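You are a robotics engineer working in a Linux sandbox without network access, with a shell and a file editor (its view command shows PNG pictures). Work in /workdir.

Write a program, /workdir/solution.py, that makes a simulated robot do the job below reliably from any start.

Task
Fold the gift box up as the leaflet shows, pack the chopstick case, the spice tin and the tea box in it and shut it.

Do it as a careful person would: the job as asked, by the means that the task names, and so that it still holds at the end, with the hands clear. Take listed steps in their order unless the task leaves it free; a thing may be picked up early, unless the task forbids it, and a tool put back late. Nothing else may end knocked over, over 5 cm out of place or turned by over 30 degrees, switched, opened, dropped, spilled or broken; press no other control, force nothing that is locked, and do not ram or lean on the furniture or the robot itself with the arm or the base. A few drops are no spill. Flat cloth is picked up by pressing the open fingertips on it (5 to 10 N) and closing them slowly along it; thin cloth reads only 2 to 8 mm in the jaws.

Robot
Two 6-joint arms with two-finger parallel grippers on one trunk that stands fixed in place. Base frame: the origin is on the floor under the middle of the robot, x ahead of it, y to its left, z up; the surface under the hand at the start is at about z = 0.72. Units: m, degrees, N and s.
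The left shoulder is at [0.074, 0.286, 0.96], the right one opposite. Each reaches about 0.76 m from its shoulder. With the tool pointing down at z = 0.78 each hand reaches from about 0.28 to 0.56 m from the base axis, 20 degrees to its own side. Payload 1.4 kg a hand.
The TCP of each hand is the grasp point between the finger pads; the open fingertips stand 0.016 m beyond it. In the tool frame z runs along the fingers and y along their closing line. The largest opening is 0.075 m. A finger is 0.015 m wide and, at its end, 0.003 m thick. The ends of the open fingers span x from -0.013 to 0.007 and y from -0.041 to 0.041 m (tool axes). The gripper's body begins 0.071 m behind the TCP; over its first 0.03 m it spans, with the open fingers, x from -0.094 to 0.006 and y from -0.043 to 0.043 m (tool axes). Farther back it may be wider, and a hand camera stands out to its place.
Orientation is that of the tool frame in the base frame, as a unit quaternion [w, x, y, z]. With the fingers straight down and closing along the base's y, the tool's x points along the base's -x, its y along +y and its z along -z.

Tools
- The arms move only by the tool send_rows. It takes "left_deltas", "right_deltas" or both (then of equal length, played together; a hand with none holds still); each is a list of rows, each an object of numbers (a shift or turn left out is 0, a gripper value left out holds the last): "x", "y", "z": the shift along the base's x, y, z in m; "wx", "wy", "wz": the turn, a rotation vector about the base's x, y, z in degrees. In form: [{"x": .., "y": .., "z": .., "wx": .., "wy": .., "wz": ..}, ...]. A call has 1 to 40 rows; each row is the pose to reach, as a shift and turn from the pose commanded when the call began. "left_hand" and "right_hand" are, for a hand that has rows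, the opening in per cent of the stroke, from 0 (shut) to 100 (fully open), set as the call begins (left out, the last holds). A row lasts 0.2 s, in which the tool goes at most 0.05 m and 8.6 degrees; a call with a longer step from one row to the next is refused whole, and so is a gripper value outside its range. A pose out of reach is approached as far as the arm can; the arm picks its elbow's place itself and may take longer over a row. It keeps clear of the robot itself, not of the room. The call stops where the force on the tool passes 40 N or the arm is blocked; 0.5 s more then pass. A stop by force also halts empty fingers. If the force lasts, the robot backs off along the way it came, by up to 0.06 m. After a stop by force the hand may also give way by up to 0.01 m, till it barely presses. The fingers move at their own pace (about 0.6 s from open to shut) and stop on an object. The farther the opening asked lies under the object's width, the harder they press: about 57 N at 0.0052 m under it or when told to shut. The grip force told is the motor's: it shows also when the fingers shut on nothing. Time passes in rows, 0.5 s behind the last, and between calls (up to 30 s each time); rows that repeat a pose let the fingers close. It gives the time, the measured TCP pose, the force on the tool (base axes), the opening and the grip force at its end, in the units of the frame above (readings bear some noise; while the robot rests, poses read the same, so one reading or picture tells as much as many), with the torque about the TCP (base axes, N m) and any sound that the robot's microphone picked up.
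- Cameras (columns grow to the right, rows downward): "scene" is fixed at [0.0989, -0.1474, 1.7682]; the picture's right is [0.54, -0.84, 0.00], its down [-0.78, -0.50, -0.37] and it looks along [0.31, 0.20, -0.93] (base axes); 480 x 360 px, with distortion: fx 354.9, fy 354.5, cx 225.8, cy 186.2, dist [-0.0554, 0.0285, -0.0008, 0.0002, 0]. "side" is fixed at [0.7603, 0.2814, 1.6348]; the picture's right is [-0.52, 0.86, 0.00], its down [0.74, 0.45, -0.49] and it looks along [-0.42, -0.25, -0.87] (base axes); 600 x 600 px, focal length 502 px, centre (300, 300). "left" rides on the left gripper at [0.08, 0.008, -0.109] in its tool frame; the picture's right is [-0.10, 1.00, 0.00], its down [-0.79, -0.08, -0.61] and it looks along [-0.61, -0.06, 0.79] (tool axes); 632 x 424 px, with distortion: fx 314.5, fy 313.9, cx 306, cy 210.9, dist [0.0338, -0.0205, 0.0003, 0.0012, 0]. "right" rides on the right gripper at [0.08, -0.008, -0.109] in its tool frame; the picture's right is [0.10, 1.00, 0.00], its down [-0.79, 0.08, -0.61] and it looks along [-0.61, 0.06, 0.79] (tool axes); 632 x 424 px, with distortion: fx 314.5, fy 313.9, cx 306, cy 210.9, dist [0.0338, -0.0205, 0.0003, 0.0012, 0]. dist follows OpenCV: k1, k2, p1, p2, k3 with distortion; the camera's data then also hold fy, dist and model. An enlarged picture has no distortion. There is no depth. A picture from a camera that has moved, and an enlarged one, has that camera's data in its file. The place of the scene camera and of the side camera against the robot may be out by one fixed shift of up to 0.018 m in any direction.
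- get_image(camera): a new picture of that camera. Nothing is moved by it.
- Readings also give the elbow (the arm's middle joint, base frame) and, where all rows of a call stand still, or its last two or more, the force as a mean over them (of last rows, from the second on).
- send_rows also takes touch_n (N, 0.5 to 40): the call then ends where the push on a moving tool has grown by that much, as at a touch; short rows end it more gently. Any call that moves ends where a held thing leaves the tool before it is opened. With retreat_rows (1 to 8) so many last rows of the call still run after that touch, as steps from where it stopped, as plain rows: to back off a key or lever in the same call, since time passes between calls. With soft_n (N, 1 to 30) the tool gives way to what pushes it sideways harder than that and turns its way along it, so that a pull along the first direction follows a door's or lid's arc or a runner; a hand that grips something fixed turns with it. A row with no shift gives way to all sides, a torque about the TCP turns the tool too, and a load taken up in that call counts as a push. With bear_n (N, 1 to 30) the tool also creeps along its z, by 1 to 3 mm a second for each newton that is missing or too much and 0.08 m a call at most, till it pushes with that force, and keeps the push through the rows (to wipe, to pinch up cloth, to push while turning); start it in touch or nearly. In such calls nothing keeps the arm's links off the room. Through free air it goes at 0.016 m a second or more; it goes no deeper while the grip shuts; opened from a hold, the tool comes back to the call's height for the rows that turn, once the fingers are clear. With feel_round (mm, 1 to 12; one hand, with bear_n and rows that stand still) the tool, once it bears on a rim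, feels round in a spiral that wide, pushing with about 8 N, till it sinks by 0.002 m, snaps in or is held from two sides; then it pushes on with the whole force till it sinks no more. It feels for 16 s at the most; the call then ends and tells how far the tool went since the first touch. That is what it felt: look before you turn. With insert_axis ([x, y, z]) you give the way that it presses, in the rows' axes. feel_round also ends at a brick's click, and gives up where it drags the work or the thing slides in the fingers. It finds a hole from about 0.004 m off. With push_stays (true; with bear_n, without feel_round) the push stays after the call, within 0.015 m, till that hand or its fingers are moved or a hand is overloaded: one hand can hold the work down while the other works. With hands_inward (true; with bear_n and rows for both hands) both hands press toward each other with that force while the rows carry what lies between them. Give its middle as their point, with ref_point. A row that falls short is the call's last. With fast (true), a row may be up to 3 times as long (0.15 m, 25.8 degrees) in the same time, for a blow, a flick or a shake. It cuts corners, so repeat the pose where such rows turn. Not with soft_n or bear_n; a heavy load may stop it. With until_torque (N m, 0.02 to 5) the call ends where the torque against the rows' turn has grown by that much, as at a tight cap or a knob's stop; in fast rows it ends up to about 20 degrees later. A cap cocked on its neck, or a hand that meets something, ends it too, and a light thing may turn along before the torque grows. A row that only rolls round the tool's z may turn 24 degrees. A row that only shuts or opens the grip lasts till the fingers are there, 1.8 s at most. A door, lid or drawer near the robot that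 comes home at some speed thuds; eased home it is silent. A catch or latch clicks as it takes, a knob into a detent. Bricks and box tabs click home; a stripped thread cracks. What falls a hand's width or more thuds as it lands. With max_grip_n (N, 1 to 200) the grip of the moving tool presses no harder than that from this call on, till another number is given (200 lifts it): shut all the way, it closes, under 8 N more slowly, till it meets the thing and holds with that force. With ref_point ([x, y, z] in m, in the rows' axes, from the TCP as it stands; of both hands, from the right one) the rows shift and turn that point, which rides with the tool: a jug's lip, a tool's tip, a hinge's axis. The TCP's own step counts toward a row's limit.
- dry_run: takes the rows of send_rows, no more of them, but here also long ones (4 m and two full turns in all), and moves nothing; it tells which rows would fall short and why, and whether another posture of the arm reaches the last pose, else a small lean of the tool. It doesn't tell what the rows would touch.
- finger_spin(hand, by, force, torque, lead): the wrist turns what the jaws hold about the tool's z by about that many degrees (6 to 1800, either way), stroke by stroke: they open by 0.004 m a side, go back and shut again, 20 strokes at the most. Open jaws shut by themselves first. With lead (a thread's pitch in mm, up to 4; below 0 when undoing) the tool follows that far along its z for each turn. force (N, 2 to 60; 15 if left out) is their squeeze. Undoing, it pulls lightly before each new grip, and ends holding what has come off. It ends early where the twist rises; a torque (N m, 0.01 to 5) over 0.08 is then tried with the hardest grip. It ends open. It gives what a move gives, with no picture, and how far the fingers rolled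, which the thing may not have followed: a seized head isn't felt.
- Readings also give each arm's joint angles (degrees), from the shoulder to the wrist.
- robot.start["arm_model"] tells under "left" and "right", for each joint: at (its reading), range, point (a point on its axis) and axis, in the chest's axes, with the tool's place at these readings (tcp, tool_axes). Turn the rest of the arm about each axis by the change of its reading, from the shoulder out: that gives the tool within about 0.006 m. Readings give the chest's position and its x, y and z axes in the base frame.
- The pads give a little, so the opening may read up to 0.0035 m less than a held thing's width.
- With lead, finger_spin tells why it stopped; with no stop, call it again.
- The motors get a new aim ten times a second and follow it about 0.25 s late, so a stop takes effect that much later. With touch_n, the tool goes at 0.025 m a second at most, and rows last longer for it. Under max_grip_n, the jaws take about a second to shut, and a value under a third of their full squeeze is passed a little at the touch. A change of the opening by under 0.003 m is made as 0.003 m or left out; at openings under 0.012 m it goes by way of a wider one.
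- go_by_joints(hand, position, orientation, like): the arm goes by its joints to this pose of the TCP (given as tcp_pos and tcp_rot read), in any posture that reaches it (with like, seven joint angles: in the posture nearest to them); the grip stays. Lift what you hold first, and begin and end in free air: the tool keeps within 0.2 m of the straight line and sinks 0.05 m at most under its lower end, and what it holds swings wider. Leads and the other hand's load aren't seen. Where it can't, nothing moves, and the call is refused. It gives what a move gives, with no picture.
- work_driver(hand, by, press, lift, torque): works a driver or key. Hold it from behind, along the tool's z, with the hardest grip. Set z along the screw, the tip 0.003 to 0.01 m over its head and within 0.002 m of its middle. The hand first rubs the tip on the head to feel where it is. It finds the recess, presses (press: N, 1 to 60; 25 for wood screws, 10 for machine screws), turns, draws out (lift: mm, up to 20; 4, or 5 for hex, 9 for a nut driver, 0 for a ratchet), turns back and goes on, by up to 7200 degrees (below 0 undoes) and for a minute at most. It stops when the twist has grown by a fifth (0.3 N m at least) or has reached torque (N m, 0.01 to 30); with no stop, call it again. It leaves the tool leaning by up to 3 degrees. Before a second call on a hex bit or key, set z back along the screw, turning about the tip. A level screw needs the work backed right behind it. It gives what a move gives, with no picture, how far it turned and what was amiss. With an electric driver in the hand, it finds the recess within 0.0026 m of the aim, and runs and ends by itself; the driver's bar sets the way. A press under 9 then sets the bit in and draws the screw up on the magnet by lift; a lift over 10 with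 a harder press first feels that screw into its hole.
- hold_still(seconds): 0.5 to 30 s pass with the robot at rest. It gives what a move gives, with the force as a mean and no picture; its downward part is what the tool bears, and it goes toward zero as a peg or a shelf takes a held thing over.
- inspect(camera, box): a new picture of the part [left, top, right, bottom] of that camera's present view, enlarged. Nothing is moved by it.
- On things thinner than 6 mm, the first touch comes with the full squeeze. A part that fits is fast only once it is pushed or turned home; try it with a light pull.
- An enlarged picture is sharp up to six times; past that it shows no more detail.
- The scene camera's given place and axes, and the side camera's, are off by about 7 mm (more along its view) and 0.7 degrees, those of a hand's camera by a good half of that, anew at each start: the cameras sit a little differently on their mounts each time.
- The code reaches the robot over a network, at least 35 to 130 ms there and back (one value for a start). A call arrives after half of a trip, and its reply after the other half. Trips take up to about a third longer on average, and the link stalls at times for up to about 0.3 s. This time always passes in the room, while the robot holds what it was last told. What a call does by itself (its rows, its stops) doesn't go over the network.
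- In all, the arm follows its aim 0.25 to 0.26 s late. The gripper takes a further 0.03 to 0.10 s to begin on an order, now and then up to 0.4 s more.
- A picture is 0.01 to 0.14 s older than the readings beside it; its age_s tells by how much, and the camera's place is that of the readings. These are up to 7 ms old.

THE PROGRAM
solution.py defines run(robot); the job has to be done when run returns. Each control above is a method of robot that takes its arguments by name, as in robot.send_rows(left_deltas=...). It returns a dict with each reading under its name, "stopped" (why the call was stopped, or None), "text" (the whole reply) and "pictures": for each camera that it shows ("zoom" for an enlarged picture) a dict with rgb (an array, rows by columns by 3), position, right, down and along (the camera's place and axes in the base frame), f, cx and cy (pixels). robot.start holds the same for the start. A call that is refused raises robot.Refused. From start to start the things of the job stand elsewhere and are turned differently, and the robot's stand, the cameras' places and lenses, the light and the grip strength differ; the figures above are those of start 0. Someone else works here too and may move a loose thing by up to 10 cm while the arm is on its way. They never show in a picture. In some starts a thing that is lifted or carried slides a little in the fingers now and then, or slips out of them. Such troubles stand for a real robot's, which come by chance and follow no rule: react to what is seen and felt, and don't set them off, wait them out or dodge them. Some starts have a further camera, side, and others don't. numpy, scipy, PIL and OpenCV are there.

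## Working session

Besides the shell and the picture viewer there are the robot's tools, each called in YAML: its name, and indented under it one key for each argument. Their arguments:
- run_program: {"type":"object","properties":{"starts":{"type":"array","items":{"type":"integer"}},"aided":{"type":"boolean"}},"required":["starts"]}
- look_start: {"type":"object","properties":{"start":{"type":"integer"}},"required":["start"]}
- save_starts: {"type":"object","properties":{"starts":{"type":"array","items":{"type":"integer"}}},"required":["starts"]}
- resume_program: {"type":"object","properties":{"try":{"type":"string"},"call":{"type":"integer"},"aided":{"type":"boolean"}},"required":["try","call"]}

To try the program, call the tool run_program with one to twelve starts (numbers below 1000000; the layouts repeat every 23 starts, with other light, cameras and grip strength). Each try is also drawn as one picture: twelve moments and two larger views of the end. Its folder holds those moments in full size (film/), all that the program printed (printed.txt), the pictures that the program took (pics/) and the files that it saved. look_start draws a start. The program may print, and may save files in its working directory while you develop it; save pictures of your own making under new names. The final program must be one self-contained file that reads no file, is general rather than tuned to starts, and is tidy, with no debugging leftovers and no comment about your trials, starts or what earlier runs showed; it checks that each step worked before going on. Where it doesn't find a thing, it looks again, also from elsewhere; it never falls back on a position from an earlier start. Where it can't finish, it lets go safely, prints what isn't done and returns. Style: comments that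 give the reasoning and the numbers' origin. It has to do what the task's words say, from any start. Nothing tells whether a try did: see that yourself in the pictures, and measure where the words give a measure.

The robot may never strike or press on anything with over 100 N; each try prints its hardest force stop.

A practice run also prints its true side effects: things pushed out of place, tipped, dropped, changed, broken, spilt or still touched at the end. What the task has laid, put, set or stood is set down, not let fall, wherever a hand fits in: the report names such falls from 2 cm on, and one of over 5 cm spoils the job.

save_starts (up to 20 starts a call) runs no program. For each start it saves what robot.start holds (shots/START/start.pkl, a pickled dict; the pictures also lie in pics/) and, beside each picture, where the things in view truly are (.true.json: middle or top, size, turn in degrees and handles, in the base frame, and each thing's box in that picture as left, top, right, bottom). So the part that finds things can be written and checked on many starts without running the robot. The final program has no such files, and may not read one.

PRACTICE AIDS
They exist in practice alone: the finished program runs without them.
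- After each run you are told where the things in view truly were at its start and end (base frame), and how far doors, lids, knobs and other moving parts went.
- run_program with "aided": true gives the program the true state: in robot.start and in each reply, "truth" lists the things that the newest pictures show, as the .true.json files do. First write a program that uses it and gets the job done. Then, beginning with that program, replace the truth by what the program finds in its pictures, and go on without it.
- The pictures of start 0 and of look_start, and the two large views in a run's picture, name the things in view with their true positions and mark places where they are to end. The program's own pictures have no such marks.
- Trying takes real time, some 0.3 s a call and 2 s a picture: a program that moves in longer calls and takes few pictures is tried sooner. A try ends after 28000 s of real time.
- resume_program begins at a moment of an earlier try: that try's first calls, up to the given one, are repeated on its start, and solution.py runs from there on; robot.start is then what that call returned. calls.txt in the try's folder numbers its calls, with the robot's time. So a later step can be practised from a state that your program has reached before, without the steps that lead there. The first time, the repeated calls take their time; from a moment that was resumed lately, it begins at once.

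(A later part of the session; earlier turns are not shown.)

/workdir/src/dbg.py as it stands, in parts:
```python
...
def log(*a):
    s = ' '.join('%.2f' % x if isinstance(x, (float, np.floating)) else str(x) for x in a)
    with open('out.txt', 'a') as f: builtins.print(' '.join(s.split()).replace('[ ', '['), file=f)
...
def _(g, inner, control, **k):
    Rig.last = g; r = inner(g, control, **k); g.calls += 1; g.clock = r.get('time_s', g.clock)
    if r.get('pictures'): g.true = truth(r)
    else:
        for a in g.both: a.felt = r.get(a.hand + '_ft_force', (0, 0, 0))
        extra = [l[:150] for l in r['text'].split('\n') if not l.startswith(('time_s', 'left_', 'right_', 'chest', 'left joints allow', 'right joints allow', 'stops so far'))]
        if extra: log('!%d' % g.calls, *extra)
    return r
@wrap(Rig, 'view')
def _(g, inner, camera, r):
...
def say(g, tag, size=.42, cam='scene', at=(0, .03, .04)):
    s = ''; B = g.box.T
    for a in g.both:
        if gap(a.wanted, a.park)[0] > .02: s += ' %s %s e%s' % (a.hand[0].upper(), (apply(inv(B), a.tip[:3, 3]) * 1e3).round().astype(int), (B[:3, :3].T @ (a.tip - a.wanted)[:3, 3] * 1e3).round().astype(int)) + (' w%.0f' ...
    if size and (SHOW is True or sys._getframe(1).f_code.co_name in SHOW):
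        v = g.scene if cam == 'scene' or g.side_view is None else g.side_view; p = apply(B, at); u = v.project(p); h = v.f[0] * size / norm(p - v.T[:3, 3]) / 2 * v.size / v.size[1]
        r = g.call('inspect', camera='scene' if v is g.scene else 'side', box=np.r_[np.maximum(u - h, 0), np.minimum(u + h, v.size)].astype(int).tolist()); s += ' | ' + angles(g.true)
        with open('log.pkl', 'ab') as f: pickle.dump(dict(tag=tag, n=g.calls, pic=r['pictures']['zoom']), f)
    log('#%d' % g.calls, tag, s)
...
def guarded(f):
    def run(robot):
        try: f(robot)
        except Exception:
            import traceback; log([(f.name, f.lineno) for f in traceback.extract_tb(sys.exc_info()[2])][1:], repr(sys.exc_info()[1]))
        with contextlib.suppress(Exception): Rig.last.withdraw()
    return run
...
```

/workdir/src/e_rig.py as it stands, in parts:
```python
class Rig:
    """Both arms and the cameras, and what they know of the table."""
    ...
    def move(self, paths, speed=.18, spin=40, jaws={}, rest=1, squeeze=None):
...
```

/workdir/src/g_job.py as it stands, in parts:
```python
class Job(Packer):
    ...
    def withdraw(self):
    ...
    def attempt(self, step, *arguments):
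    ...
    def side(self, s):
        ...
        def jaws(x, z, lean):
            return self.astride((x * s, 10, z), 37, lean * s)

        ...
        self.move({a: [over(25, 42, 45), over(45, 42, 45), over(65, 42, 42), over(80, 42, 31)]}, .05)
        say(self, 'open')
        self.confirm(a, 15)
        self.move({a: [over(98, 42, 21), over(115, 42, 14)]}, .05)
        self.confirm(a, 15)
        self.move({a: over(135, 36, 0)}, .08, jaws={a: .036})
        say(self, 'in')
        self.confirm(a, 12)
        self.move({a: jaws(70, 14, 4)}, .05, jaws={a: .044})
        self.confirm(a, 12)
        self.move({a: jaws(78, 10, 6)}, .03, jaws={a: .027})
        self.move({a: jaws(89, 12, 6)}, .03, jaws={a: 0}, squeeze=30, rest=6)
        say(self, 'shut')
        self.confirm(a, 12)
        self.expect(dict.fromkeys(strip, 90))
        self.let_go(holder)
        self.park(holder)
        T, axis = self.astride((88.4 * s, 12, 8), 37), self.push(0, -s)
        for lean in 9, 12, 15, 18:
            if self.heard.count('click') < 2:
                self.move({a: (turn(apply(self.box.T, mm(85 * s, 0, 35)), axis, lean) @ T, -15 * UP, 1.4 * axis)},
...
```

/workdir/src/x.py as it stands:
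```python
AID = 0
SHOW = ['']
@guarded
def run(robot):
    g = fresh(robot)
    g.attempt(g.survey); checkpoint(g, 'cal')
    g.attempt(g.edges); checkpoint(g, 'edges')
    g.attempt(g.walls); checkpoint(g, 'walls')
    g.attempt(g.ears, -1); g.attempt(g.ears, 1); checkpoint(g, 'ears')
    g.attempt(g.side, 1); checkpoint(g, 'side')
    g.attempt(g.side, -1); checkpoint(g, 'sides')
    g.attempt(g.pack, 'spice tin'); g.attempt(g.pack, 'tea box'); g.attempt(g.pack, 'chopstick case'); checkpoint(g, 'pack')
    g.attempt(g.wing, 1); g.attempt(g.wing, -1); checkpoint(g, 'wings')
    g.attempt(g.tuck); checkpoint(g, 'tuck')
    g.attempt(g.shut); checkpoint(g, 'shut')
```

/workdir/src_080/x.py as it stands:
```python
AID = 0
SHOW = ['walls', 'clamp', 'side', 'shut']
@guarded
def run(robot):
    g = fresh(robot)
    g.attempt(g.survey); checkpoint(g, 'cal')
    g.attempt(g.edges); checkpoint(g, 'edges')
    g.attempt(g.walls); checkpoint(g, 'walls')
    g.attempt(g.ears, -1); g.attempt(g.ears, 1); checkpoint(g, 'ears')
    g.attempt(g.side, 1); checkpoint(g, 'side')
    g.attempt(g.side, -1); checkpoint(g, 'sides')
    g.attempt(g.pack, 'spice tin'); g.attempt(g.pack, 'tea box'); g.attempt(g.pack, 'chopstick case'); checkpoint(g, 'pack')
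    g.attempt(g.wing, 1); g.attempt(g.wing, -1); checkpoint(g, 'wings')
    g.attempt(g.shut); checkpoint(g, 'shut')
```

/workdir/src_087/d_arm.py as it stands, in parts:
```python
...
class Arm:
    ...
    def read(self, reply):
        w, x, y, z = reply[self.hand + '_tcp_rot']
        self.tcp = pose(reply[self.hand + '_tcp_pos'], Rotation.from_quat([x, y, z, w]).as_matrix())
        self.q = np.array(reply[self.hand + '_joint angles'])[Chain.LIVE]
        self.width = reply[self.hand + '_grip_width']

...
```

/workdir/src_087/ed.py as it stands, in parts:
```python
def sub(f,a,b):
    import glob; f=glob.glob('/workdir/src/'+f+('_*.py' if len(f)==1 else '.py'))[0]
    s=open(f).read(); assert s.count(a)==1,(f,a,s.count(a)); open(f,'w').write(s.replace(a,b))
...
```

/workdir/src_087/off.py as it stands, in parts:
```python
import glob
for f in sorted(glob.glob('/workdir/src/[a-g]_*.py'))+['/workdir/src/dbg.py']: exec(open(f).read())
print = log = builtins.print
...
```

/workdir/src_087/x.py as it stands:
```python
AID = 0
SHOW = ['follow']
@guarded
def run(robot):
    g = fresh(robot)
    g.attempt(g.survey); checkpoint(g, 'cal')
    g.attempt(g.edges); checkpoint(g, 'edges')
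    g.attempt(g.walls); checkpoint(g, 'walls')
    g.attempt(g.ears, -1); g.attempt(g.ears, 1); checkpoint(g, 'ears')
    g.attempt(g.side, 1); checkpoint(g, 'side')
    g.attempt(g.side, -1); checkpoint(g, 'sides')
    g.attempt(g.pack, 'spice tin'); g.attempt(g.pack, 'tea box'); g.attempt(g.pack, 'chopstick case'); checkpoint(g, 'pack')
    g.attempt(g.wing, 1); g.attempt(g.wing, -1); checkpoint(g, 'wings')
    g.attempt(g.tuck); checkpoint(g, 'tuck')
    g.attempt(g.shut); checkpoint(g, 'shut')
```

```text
truly, parts that move: gift box right back ear turns from 90 (shut) to 0 (open) degrees: 0 at the start, -3.9 to 157 on the way, 89.5 at the end; gift box right lid wing turns from 90 (shut) to 0 (open) degrees: 0 at the start, 0 to 170 on the way, 93.7 at the end; gift box right inner wall turns from 90 (shut) to 0 (open) degrees: 0 at the start, 0 to 107.2 on the way, 89.2 at the end; gift box right wall top turns from 90 (shut) to 0 (open) degrees: 0 at the start, 0 to 103.6 on the way, 90.6 at the end; gift box right outer wall turns from 90 (shut) to 0 (open) degrees: -0 at the start, -0 to 90.4 on the way, 89.6 at the end; gift box lid turns from 90 (shut) to 0 (open) degrees: -0 at the start, -23.3 to 91.5 on the way, 91.5 at the end; gift box back wall turns from 90 (shut) to 0 (open) degrees: -0 at the start, -0 to 140.8 on the way, 90.7 at the end; gift box tuck flap turns from 90 (shut) to 0 (open) degrees: -0 at the start, -0 to 117.3 on the way, 88.1 at the end

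start 22: the program ran to its end; ended at 914 s after 338 calls; force stops 0; side effects: none; picture: runs/088_start22/film.png
truly, at the start (base frame, m): gift box middle [0.404, 0.079, 0.721], turned 179.0 degrees; chopstick case middle [0.383, 0.356, 0.728], turned 117.0 degrees; gift box inside top [0.404, 0.075, 0.722], turned 179.0 degrees; spice tin middle [0.348, -0.298, 0.729], turned 100.0 degrees; tea box middle [0.525, -0.253, 0.729], turned 178.0 degrees; gift box front wall middle [0.405, 0.165, 0.721], turned to 0.0 degrees (shut 90.0, open 0.0); gift box right front ear middle [0.292, 0.166, 0.721], turned to -0.0 degrees (shut 90.0, open 0.0); gift box right outer wall middle [0.282, 0.08, 0.721], turned to -0.0 degrees (shut 90.0, open 0.0); gift box right wall top middle [0.249, 0.081, 0.721], turned to -0.0 degrees (shut 90.0, open 0.0); gift box left front ear middle [0.518, 0.162, 0.721], turned to -0.0 degrees (shut 90.0, open 0.0); gift box right lid wing middle [0.296, -0.094, 0.721], turned to 0.0 degrees (shut 90.0, open 0.0); gift box right inner wall middle [0.216, 0.081, 0.721], turned to -0.0 degrees (shut 90.0, open 0.0); gift box lid middle [0.402, -0.094, 0.721], turned to -0.0 degrees (shut 90.0, open 0.0); gift box right back ear middle [0.29, -0.005, 0.721], turned to 0.0 degrees (shut 90.0, open 0.0); gift box back wall middle [0.403, -0.008, 0.721], turned to -0.0 degrees (shut 90.0, open 0.0); gift box left outer wall middle [0.526, 0.077, 0.721], turned to -0.0 degrees (shut 90.0, open 0.0)
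truly, at the end (base frame, m): gift box middle [0.384, 0.007, 0.724], turned 179.0 degrees; chopstick case middle [0.387, 0.369, 0.728], turned -180.0 degrees; gift box inside top [0.383, 0.003, 0.725], turned 179.0 degrees; spice tin middle [0.351, -0.373, 0.729], turned -180.0 degrees; tea box middle [0.535, -0.372, 0.729], turned 180.0 degrees; gift box tuck flap middle [0.379, -0.224, 0.749], turned to 83.1 degrees (shut 90.0, open 0.0); gift box right lid wing middle [0.274, -0.165, 0.721], turned to 0.0 degrees (shut 90.0, open 0.0); gift box lid middle [0.38, -0.166, 0.721], turned to -0.3 degrees (shut 90.0, open 0.0)
truly, parts that move: gift box front wall turns from 90 (shut) to 0 (open) degrees: 0 at the start, 0 to 147.6 on the way, 88.4 at the end; gift box right front ear turns from 90 (shut) to 0 (open) degrees: -0 at the start, -14 to -0 on the way, -0.5 at the end; gift box right outer wall turns from 90 (shut) to 0 (open) degrees: -0 at the start, -0 to 0.1 on the way, 0 at the end; gift box right wall top turns from 90 (shut) to 0 (open) degrees: -0 at the start, -0.1 to 0.3 on the way, 0.3 at the end; gift box left front ear turns from 90 (shut) to 0 (open) degrees: -0 at the start, -14 to -0 on the way, -0.5 at the end; gift box right lid wing turns from 90 (shut) to 0 (open) degrees: 0 at the start, 0 to 0.1 on the way, 0 at the end; gift box right inner wall turns from 90 (shut) to 0 (open) degrees: -0 at the start, -0 to -0 on the way, -0 at the end; gift box lid turns from 90 (shut) to 0 (open) degrees: -0 at the start, -2.5 to 4.3 on the way, -0.3 at the end

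start 1: the program ran to its end; ended at 933 s after 436 calls; force stops 0; side effects: none; picture: runs/088_start1/film.png
truly, at the start (base frame, m): gift box middle [0.495, -0.05, 0.721], turned 31.0 degrees; chopstick case middle [0.486, 0.221, 0.728], turned -20.0 degrees; gift box inside top [0.493, -0.046, 0.722], turned 31.0 degrees; spice tin middle [0.547, -0.363, 0.729], turned -9.0 degrees; tea box middle [0.386, -0.374, 0.729], turned -160.0 degrees; gift box left lid wing middle [0.314, 0.044, 0.721], turned to 0.0 degrees (shut 90.0, open 0.0); gift box lid middle [0.405, 0.098, 0.721], turned to -0.0 degrees (shut 90.0, open 0.0); gift box left back ear middle [0.354, -0.036, 0.721], turned to 0.0 degrees (shut 90.0, open 0.0); gift box tuck flap middle [0.362, 0.169, 0.721], turned to -0.0 degrees (shut 90.0, open 0.0); gift box back wall middle [0.449, 0.025, 0.721], turned to -0.0 degrees (shut 90.0, open 0.0); gift box left inner wall middle [0.334, -0.147, 0.721], turned to 0.0 degrees (shut 90.0, open 0.0); gift box left outer wall middle [0.39, -0.113, 0.721], turned to -0.0 degrees (shut 90.0, open 0.0); gift box right lid wing middle [0.495, 0.154, 0.721], turned to 0.0 degrees (shut 90.0, open 0.0); gift box left wall top middle [0.362, -0.13, 0.721], turned to 0.0 degrees (shut 90.0, open 0.0); gift box left front ear middle [0.442, -0.182, 0.721], turned to -0.0 degrees (shut 90.0, open 0.0); gift box right back ear middle [0.547, 0.082, 0.721], turned to 0.0 degrees (shut 90.0, open 0.0)
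truly, at the end (base frame, m): gift box middle [0.395, -0.004, 0.721], turned -84.0 degrees; chopstick case middle [0.405, -0.005, 0.748], turned -83.0 degrees; gift box inside top [0.399, -0.003, 0.722], turned -84.0 degrees; spice tin middle [0.398, 0.027, 0.731], turned 6.0 degrees; tea box middle [0.402, -0.035, 0.731], turned -174.0 degrees
truly, parts that move: gift box left lid wing turns from 90 (shut) to 0 (open) degrees: 0 at the start, 0 to 168.4 on the way, 92.6 at the end; gift box lid turns from 90 (shut) to 0 (open) degrees: -0 at the start, -23.9 to 91.5 on the way, 91.5 at the end; gift box left back ear turns from 90 (shut) to 0 (open) degrees: 0 at the start, -4.4 to 155.1 on the way, 89.5 at the end; gift box tuck flap turns from 90 (shut) to 0 (open) degrees: -0 at the start, -0 to 118 on the way, 88.1 at the end; gift box back wall turns from 90 (shut) to 0 (open) degrees: -0 at the start, -0 to 141.2 on the way, 90.7 at the end; gift box left inner wall turns from 90 (shut) to 0 (open) degrees: 0 at the start, 0 to 100 on the way, 92.2 at the end; gift box left outer wall turns from 90 (shut) to 0 (open) degrees: -0 at the start, -0 to 90.4 on the way, 89.6 at the end; gift box right lid wing turns from 90 (shut) to 0 (open) degrees: 0 at the start, -4.5 to 172 on the way, 94.5 at the end

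start 11: the program ran to its end; ended at 1095 s after 493 calls; force stops 1, the hardest at 40 N; side effects: none; picture: runs/088_start11/film.png
truly, at the start (base frame, m): gift box middle [0.335, -0.051, 0.721], turned -114.0 degrees; chopstick case middle [0.411, 0.206, 0.728], turned 32.0 degrees; gift box inside top [0.339, -0.053, 0.722], turned -114.0 degrees; spice tin middle [0.272, -0.389, 0.729], turned 155.0 degrees; tea box middle [0.513, -0.355, 0.729], turned -96.0 degrees; gift box front wall middle [0.256, -0.016, 0.721], turned to 0.0 degrees (shut 90.0, open 0.0); gift box left front ear middle [0.303, 0.087, 0.721], turned to -0.0 degrees (shut 90.0, open 0.0); gift box left outer wall middle [0.385, 0.06, 0.721], turned to -0.0 degrees (shut 90.0, open 0.0); gift box right front ear middle [0.211, -0.12, 0.721], turned to -0.0 degrees (shut 90.0, open 0.0); gift box left wall top middle [0.398, 0.09, 0.721], turned to 0.0 degrees (shut 90.0, open 0.0); gift box back wall middle [0.414, -0.087, 0.721], turned to -0.0 degrees (shut 90.0, open 0.0); gift box right outer wall middle [0.285, -0.163, 0.721], turned to -0.0 degrees (shut 90.0, open 0.0); gift box left inner wall middle [0.412, 0.12, 0.721], turned to 0.0 degrees (shut 90.0, open 0.0); gift box left back ear middle [0.459, 0.017, 0.721], turned to 0.0 degrees (shut 90.0, open 0.0); gift box right lid wing middle [0.451, -0.219, 0.721], turned to 0.0 degrees (shut 90.0, open 0.0); gift box right wall top middle [0.272, -0.193, 0.721], turned to 0.0 degrees (shut 90.0, open 0.0)
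truly, at the end (base frame, m): gift box middle [0.419, -0.039, 0.721], turned -79.0 degrees; chopstick case middle [0.394, 0.37, 0.728], turned 1.0 degrees; gift box inside top [0.423, -0.038, 0.722], turned -79.0 degrees; spice tin middle [0.272, -0.389, 0.729], turned 155.0 degrees; tea box middle [0.51, -0.374, 0.729], turned 1.0 degrees; gift box right front ear middle [0.406, -0.132, 0.75], turned to 89.5 degrees (shut 90.0, open 0.0); gift box right wall top middle [0.436, -0.126, 0.783], turned to 91.1 degrees (shut 90.0, open 0.0)
truly, parts that move: gift box front wall turns from 90 (shut) to 0 (open) degrees: 0 at the start, 0 to 147.3 on the way, 90.4 at the end; gift box left front ear turns from 90 (shut) to 0 (open) degrees: -0 at the start, -13.3 to 166.7 on the way, 92.9 at the end; gift box left outer wall turns from 90 (shut) to 0 (open) degrees: -0 at the start, -0.3 to 90.4 on the way, 50.1 at the end; gift box right front ear turns from 90 (shut) to 0 (open) degrees: -0 at the start, -13.3 to 165.5 on the way, 89.5 at the end; gift box left wall top turns from 90 (shut) to 0 (open) degrees: 0 at the start, 0 to 103.1 on the way, 58.3 at the end; gift box back wall turns from 90 (shut) to 0 (open) degrees: -0 at the start, -0 to 138.8 on the way, 88.8 at the end; gift box right outer wall turns from 90 (shut) to 0 (open) degrees: -0 at the start, -0 to 90.4 on the way, 89.6 at the end; gift box left inner wall turns from 90 (shut) to 0 (open) degrees: 0 at the start, 0 to 109.4 on the way, 55.9 at the end

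start 13: the program ran to its end; ended at 1117 s after 508 calls; force stops 1, the hardest at 40 N; side effects: none; picture: runs/088_start13/film.png
truly, at the start (base frame, m): gift box middle [0.473, 0.07, 0.721], turned 106.0 degrees; chopstick case middle [0.357, 0.334, 0.728], turned -50.0 degrees; gift box inside top [0.469, 0.069, 0.722], turned 106.0 degrees; spice tin middle [0.283, -0.224, 0.729], turned -137.0 degrees; tea box middle [0.487, -0.273, 0.729], turned -11.0 degrees; gift box right back ear middle [0.359, 0.155, 0.721], turned to 0.0 degrees (shut 90.0, open 0.0); gift box right wall top middle [0.429, 0.219, 0.721], turned to 0.0 degrees (shut 90.0, open 0.0); gift box right outer wall middle [0.439, 0.187, 0.721], turned to -0.0 degrees (shut 90.0, open 0.0); gift box right inner wall middle [0.42, 0.251, 0.721], turned to 0.0 degrees (shut 90.0, open 0.0); gift box right lid wing middle [0.276, 0.123, 0.721], turned to 0.0 degrees (shut 90.0, open 0.0); gift box back wall middle [0.389, 0.046, 0.721], turned to -0.0 degrees (shut 90.0, open 0.0); gift box lid middle [0.307, 0.022, 0.721], turned to -0.0 degrees (shut 90.0, open 0.0); gift box right front ear middle [0.523, 0.203, 0.721], turned to -0.0 degrees (shut 90.0, open 0.0); gift box left lid wing middle [0.335, -0.08, 0.721], turned to 0.0 degrees (shut 90.0, open 0.0); gift box tuck flap middle [0.227, -0.001, 0.721], turned to -0.0 degrees (shut 90.0, open 0.0); gift box front wall middle [0.556, 0.095, 0.721], turned to 0.0 degrees (shut 90.0, open 0.0)
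truly, at the end (base frame, m): gift box middle [0.412, -0.081, 0.721], turned -73.0 degrees; chopstick case middle [0.37, 0.362, 0.728], turned -1.0 degrees; gift box inside top [0.415, -0.08, 0.722], turned -73.0 degrees; spice tin middle [0.359, -0.38, 0.729], turned 179.0 degrees; tea box middle [0.479, -0.381, 0.729], turned 0.0 degrees; gift box right wall top middle [0.438, -0.166, 0.783], turned to 90.7 degrees (shut 90.0, open 0.0); gift box right outer wall middle [0.439, -0.168, 0.752], turned to 89.6 degrees (shut 90.0, open 0.0)
truly, parts that move: gift box right back ear turns from 90 (shut) to 0 (open) degrees: 0 at the start, -4.2 to 155.6 on the way, 89.5 at the end; gift box right wall top turns from 90 (shut) to 0 (open) degrees: 0 at the start, 0 to 102.9 on the way, 90.7 at the end; gift box right outer wall turns from 90 (shut) to 0 (open) degrees: -0 at the start, -0 to 90.4 on the way, 89.6 at the end; gift box right inner wall turns from 90 (shut) to 0 (open) degrees: 0 at the start, 0 to 110.2 on the way, 89.7 at the end; gift box right lid wing turns from 90 (shut) to 0 (open) degrees: 0 at the start, 0 to 1.6 on the way, 1.2 at the end; gift box back wall turns from 90 (shut) to 0 (open) degrees: -0 at the start, -0 to 141.1 on the way, 89.2 at the end; gift box lid turns from 90 (shut) to 0 (open) degrees: -0 at the start, -23.3 to 9.6 on the way, -9.2 at the end; gift box right front ear turns from 90 (shut) to 0 (open) degrees: -0 at the start, -14.7 to 166 on the way, 89.5 at the end

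start 6: the program ran to its end; ended at 960 s after 403 calls; force stops 2, the hardest at 40 N; side effects: gift box right side is still touched; gift box right inner is still touched; gift box left inner is still touched; picture: runs/088_start6/film.png
truly, at the start (base frame, m): gift box middle [0.535, 0.062, 0.721], turned 64.0 degrees; chopstick case middle [0.534, 0.348, 0.728], turned -128.0 degrees; gift box inside top [0.531, 0.063, 0.722], turned 64.0 degrees; spice tin middle [0.404, -0.322, 0.729], turned 117.0 degrees; tea box middle [0.478, -0.229, 0.729], turned -178.0 degrees; gift box tuck flap middle [0.305, 0.174, 0.721], turned to -0.0 degrees (shut 90.0, open 0.0); gift box lid middle [0.38, 0.137, 0.721], turned to -0.0 degrees (shut 90.0, open 0.0); gift box left lid wing middle [0.332, 0.043, 0.721], turned to 0.0 degrees (shut 90.0, open 0.0); gift box right lid wing middle [0.425, 0.233, 0.721], turned to 0.0 degrees (shut 90.0, open 0.0); gift box back wall middle [0.457, 0.1, 0.721], turned to -0.0 degrees (shut 90.0, open 0.0); gift box left inner wall middle [0.453, -0.108, 0.721], turned to 0.0 degrees (shut 90.0, open 0.0); gift box left back ear middle [0.409, -0.003, 0.721], turned to 0.0 degrees (shut 90.0, open 0.0); gift box left wall top middle [0.467, -0.078, 0.721], turned to 0.0 degrees (shut 90.0, open 0.0); gift box right back ear middle [0.508, 0.201, 0.721], turned to 0.0 degrees (shut 90.0, open 0.0); gift box left outer wall middle [0.482, -0.048, 0.721], turned to -0.0 degrees (shut 90.0, open 0.0); gift box left front ear middle [0.562, -0.078, 0.721], turned to -0.0 degrees (shut 90.0, open 0.0)
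truly, at the end (base frame, m): gift box middle [0.182, -0.456, 0.904], turned -39.0 degrees; chopstick case middle [0.533, 0.371, 0.728], turned 180.0 degrees; gift box inside top [0.184, -0.453, 0.903], turned -39.0 degrees; spice tin middle [0.413, -0.369, 0.729], turned 180.0 degrees; tea box middle [0.533, -0.37, 0.729], turned -180.0 degrees; gift box right inner wall middle [0.263, -0.492, 0.933], turned to 124.4 degrees (shut 90.0, open 0.0); gift box right outer wall middle [0.265, -0.496, 0.931], turned to 90.4 degrees (shut 90.0, open 0.0); gift box right wall top middle [0.276, -0.478, 0.955], turned to 55.2 degrees (shut 90.0, open 0.0); gift box right front ear middle [0.246, -0.515, 0.954], turned to 90.0 degrees (shut 90.0, open 0.0); gift box right back ear middle [0.281, -0.474, 0.909], turned to 90.0 degrees (shut 90.0, open 0.0); gift box front wall middle [0.164, -0.476, 0.966], turned to 82.4 degrees (shut 90.0, open 0.0); gift box back wall middle [0.223, -0.405, 0.889], turned to 82.3 degrees (shut 90.0, open 0.0); gift box right lid wing middle [0.346, -0.418, 0.949], turned to 1.1 degrees (shut 90.0, open 0.0); gift box lid middle [0.263, -0.353, 0.945], turned to -2.6 degrees (shut 90.0, open 0.0); gift box left front ear middle [0.107, -0.404, 0.95], turned to 85.2 degrees (shut 90.0, open 0.0); gift box left back ear middle [0.142, -0.363, 0.904], turned to 88.3 degrees (shut 90.0, open 0.0)
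truly, parts that move: gift box tuck flap turns from 90 (shut) to 0 (open) degrees: -0 at the start, -0 to 52.3 on the way, 18.9 at the end; gift box lid turns from 90 (shut) to 0 (open) degrees: -0 at the start, -24.8 to 9.7 on the way, -2.6 at the end; gift box left lid wing turns from 90 (shut) to 0 (open) degrees: 0 at the start, 0 to 0.1 on the way, 0.1 at the end; gift box right lid wing turns from 90 (shut) to 0 (open) degrees: 0 at the start, -5.3 to 4.6 on the way, 1.1 at the end; gift box back wall turns from 90 (shut) to 0 (open) degrees: -0 at the start, -0.1 to 141.3 on the way, 82.3 at the end; gift box left inner wall turns from 90 (shut) to 0 (open) degrees: 0 at the start, 0 to 0.1 on the way, 0.1 at the end; gift box left back ear turns from 90 (shut) to 0 (open) degrees: 0 at the start, -4.5 to 158.1 on the way, 88.3 at the end; gift box left wall top turns from 90 (shut) to 0 (open) degrees: 0 at the start, 0 to 1.6 on the way, 1.6 at the end

start 39: the program ran to its end; ended at 682 s after 293 calls; force stops 1, the hardest at 40 N; side effects: gift box right side is still touched; gift box right inner is still touched; gift box left side is still touched; gift box left inner is still touched; picture: runs/088_start39/film.png
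truly, at the start (base frame, m): gift box middle [0.444, -0.075, 0.721], turned 44.0 degrees; chopstick case middle [0.449, 0.325, 0.728], turned -9.0 degrees; gift box inside top [0.441, -0.072, 0.722], turned 44.0 degrees; spice tin middle [0.435, -0.403, 0.729], turned -22.0 degrees; tea box middle [0.526, -0.336, 0.729], turned -86.0 degrees; gift box lid middle [0.325, 0.05, 0.721], turned to -0.0 degrees (shut 90.0, open 0.0); gift box tuck flap middle [0.268, 0.11, 0.721], turned to -0.0 degrees (shut 90.0, open 0.0); gift box right lid wing middle [0.401, 0.124, 0.721], turned to 0.0 degrees (shut 90.0, open 0.0); gift box back wall middle [0.384, -0.012, 0.721], turned to -0.0 degrees (shut 90.0, open 0.0); gift box left lid wing middle [0.248, -0.022, 0.721], turned to 0.0 degrees (shut 90.0, open 0.0); gift box right back ear middle [0.467, 0.065, 0.721], turned to 0.0 degrees (shut 90.0, open 0.0); gift box left back ear middle [0.303, -0.091, 0.721], turned to 0.0 degrees (shut 90.0, open 0.0); gift box left inner wall middle [0.308, -0.205, 0.721], turned to 0.0 degrees (shut 90.0, open 0.0); gift box left wall top middle [0.332, -0.182, 0.721], turned to 0.0 degrees (shut 90.0, open 0.0); gift box left outer wall middle [0.356, -0.159, 0.721], turned to -0.0 degrees (shut 90.0, open 0.0); gift box right outer wall middle [0.533, 0.009, 0.721], turned to -0.0 degrees (shut 90.0, open 0.0)
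truly, at the end (base frame, m): gift box middle [0.212, -0.492, 0.89], turned -41.0 degrees; chopstick case middle [0.447, 0.375, 0.728], turned 0.0 degrees; gift box inside top [0.215, -0.489, 0.889], turned -41.0 degrees; spice tin middle [0.435, -0.403, 0.729], turned -22.0 degrees; tea box middle [0.545, -0.366, 0.729], turned 1.0 degrees; gift box right front ear middle [0.26, -0.557, 0.951], turned to 89.9 degrees (shut 90.0, open 0.0); gift box right inner wall middle [0.282, -0.533, 0.936], turned to 124.4 degrees (shut 90.0, open 0.0); gift box right outer wall middle [0.284, -0.537, 0.935], turned to 90.4 degrees (shut 90.0, open 0.0); gift box right wall top middle [0.288, -0.521, 0.962], turned to 55.2 degrees (shut 90.0, open 0.0); gift box right back ear middle [0.306, -0.513, 0.919], turned to 89.9 degrees (shut 90.0, open 0.0); gift box front wall middle [0.178, -0.515, 0.944], turned to 82.3 degrees (shut 90.0, open 0.0); gift box back wall middle [0.257, -0.441, 0.89], turned to 82.3 degrees (shut 90.0, open 0.0); gift box right lid wing middle [0.364, -0.459, 0.974], turned to 1.2 degrees (shut 90.0, open 0.0); gift box lid middle [0.286, -0.391, 0.953], turned to -11.2 degrees (shut 90.0, open 0.0); gift box left front ear middle [0.125, -0.439, 0.917], turned to 76.8 degrees (shut 90.0, open 0.0); gift box left back ear middle [0.175, -0.398, 0.886], turned to 88.1 degrees (shut 90.0, open 0.0)
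truly, parts that move: gift box lid turns from 90 (shut) to 0 (open) degrees: -0 at the start, -25.3 to 9.7 on the way, -11.2 at the end; gift box tuck flap turns from 90 (shut) to 0 (open) degrees: -0 at the start, -0 to 55.2 on the way, 19.7 at the end; gift box right lid wing turns from 90 (shut) to 0 (open) degrees: 0 at the start, -5.8 to 1.5 on the way, 1.2 at the end; gift box back wall turns from 90 (shut) to 0 (open) degrees: -0 at the start, -0 to 141.9 on the way, 82.3 at the end; gift box left lid wing turns from 90 (shut) to 0 (open) degrees: 0 at the start, 0 to 0.1 on the way, 0.1 at the end; gift box right back ear turns from 90 (shut) to 0 (open) degrees: 0 at the start, -5.2 to 163.8 on the way, 89.9 at the end; gift box left back ear turns from 90 (shut) to 0 (open) degrees: 0 at the start, -5.2 to 159 on the way, 88.1 at the end; gift box left inner wall turns from 90 (shut) to 0 (open) degrees: 0 at the start, 0 to 0 on the way, -0 at the end

start 31: the program ran to its end; ended at 1387 s after 599 calls; force stops 1, the hardest at 40 N; side effects: none; picture: runs/088_start31/film.png
truly, at the start (base frame, m): gift box middle [0.478, 0.077, 0.721], turned -72.0 degrees; chopstick case middle [0.542, 0.48, 0.728], turned -37.0 degrees; gift box inside top [0.482, 0.078, 0.722], turned -72.0 degrees; spice tin middle [0.408, -0.256, 0.729], turned -64.0 degrees; tea box middle [0.666, -0.178, 0.729], turned 104.0 degrees; gift box left front ear middle [0.363, 0.159, 0.721], turned to -0.0 degrees (shut 90.0, open 0.0); gift box right front ear middle [0.431, -0.057, 0.721], turned to -0.0 degrees (shut 90.0, open 0.0); gift box left outer wall middle [0.441, 0.193, 0.721], turned to -0.0 degrees (shut 90.0, open 0.0); gift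 box left wall top middle [0.431, 0.225, 0.721], turned to 0.0 degrees (shut 90.0, open 0.0); gift box front wall middle [0.395, 0.05, 0.721], turned to 0.0 degrees (shut 90.0, open 0.0); gift box left inner wall middle [0.421, 0.256, 0.721], turned to 0.0 degrees (shut 90.0, open 0.0); gift box right outer wall middle [0.515, -0.04, 0.721], turned to -0.0 degrees (shut 90.0, open 0.0); gift box right wall top middle [0.525, -0.071, 0.721], turned to 0.0 degrees (shut 90.0, open 0.0); gift box right inner wall middle [0.535, -0.103, 0.721], turned to 0.0 degrees (shut 90.0, open 0.0); gift box left back ear middle [0.525, 0.21, 0.721], turned to 0.0 degrees (shut 90.0, open 0.0); gift box back wall middle [0.561, 0.103, 0.721], turned to -0.0 degrees (shut 90.0, open 0.0)
truly, at the end (base frame, m): gift box middle [0.352, 0.139, 0.721], turned -140.0 degrees; chopstick case middle [0.351, 0.12, 0.748], turned -139.0 degrees; gift box inside top [0.355, 0.136, 0.722], turned -140.0 degrees; spice tin middle [0.381, 0.15, 0.731], turned -49.0 degrees; tea box middle [0.333, 0.111, 0.731], turned 132.0 degrees; gift box tuck flap middle [0.325, 0.172, 0.855], turned to 72.3 degrees (shut 90.0, open 0.0); gift box left front ear middle [0.4, 0.22, 0.751], turned to 89.5 degrees (shut 90.0, open 0.0); gift box left lid wing middle [0.415, 0.19, 0.81], turned to 93.3 degrees (shut 90.0, open 0.0); gift box front wall middle [0.316, 0.182, 0.752], turned to 89.5 degrees (shut 90.0, open 0.0); gift box left wall top middle [0.421, 0.196, 0.783], turned to 87.2 degrees (shut 90.0, open 0.0); gift box left outer wall middle [0.422, 0.197, 0.752], turned to 89.6 degrees (shut 90.0, open 0.0); gift box left inner wall middle [0.418, 0.194, 0.753], turned to 92.2 degrees (shut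 90.0, open 0.0); gift box lid middle [0.364, 0.124, 0.824], turned to 39.7 degrees (shut 90.0, open 0.0); gift box left back ear middle [0.44, 0.172, 0.75], turned to 89.5 degrees (shut 90.0, open 0.0); gift box right lid wing middle [0.29, 0.086, 0.81], turned to 92.5 degrees (shut 90.0, open 0.0); gift box right front ear middle [0.264, 0.106, 0.751], turned to 89.5 degrees (shut 90.0, open 0.0)
truly, parts that move: gift box left front ear turns from 90 (shut) to 0 (open) degrees: -0 at the start, -26.5 to 169.8 on the way, 89.5 at the end; gift box right front ear turns from 90 (shut) to 0 (open) degrees: -0 at the start, -26.5 to 168.2 on the way, 89.5 at the end; gift box left outer wall turns from 90 (shut) to 0 (open) degrees: -0 at the start, -0.4 to 90.4 on the way, 89.6 at the end; gift box left wall top turns from 90 (shut) to 0 (open) degrees: 0 at the start, 0 to 104 on the way, 87.2 at the end; gift box front wall turns from 90 (shut) to 0 (open) degrees: 0 at the start, 0 to 151.6 on the way, 89.5 at the end; gift box left inner wall turns from 90 (shut) to 0 (open) degrees: 0 at the start, 0 to 110.4 on the way, 92.2 at the end; gift box right outer wall turns from 90 (shut) to 0 (open) degrees: -0 at the start, -0 to 90.4 on the way, 89.6 at the end; gift box right wall top turns from 90 (shut) to 0 (open) degrees: 0 at the start, 0 to 103.6 on the way, 92 at the end

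start 23: the program ran to its end; ended at 981 s after 462 calls; force stops 0; side effects: none; picture: runs/088_start23/film.png
truly, at the start (base frame, m): gift box middle [0.45, -0.078, 0.721], turned 14.0 degrees; chopstick case middle [0.241, 0.301, 0.728], turned 122.0 degrees; gift box inside top [0.449, -0.075, 0.722], turned 14.0 degrees; spice tin middle [0.323, -0.272, 0.729], turned -18.0 degrees; tea box middle [0.417, -0.412, 0.729], turned -19.0 degrees; gift box left lid wing middle [0.306, 0.066, 0.721], turned to 0.0 degrees (shut 90.0, open 0.0); gift box lid middle [0.409, 0.09, 0.721], turned to -0.0 degrees (shut 90.0, open 0.0); gift box left back ear middle [0.32, -0.022, 0.721], turned to 0.0 degrees (shut 90.0, open 0.0); gift box tuck flap middle [0.389, 0.17, 0.721], turned to -0.0 degrees (shut 90.0, open 0.0); gift box back wall middle [0.429, 0.006, 0.721], turned to -0.0 degrees (shut 90.0, open 0.0); gift box left outer wall middle [0.331, -0.107, 0.721], turned to -0.0 degrees (shut 90.0, open 0.0); gift box right lid wing middle [0.512, 0.116, 0.721], turned to 0.0 degrees (shut 90.0, open 0.0); gift box left wall top middle [0.299, -0.115, 0.721], turned to 0.0 degrees (shut 90.0, open 0.0); gift box left inner wall middle [0.267, -0.123, 0.721], turned to 0.0 degrees (shut 90.0, open 0.0); gift box left front ear middle [0.36, -0.188, 0.721], turned to -0.0 degrees (shut 90.0, open 0.0); gift box right back ear middle [0.54, 0.031, 0.721], turned to 0.0 degrees (shut 90.0, open 0.0)
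truly, at the end (base frame, m): gift box middle [0.398, 0.001, 0.721], turned -86.0 degrees; chopstick case middle [0.408, 0.002, 0.748], turned 95.0 degrees; gift box inside top [0.402, 0.001, 0.722], turned -86.0 degrees; spice tin middle [0.402, 0.032, 0.731], turned 4.0 degrees; tea box middle [0.401, -0.03, 0.731], turned 4.0 degrees
truly, parts that move: gift box left lid wing turns from 90 (shut) to 0 (open) degrees: 0 at the start, 0 to 165.4 on the way, 91.1 at the end; gift box lid turns from 90 (shut) to 0 (open) degrees: -0 at the start, -25.6 to 91.5 on the way, 91.5 at the end; gift box left back ear turns from 90 (shut) to 0 (open) degrees: 0 at the start, -5.5 to 156.1 on the way, 89.5 at the end; gift box tuck flap turns from 90 (shut) to 0 (open) degrees: -0 at the start, -0 to 114.7 on the way, 88.1 at the end; gift box back wall turns from 90 (shut) to 0 (open) degrees: -0 at the start, -0 to 142.1 on the way, 90.7 at the end; gift box left outer wall turns from 90 (shut) to 0 (open) degrees: -0 at the start, -0.1 to 90.4 on the way, 89.6 at the end; gift box right lid wing turns from 90 (shut) to 0 (open) degrees: 0 at the start, -5.2 to 170.5 on the way, 94.1 at the end; gift box left wall top turns from 90 (shut) to 0 (open) degrees: 0 at the start, 0 to 103.8 on the way, 89 at the end
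```

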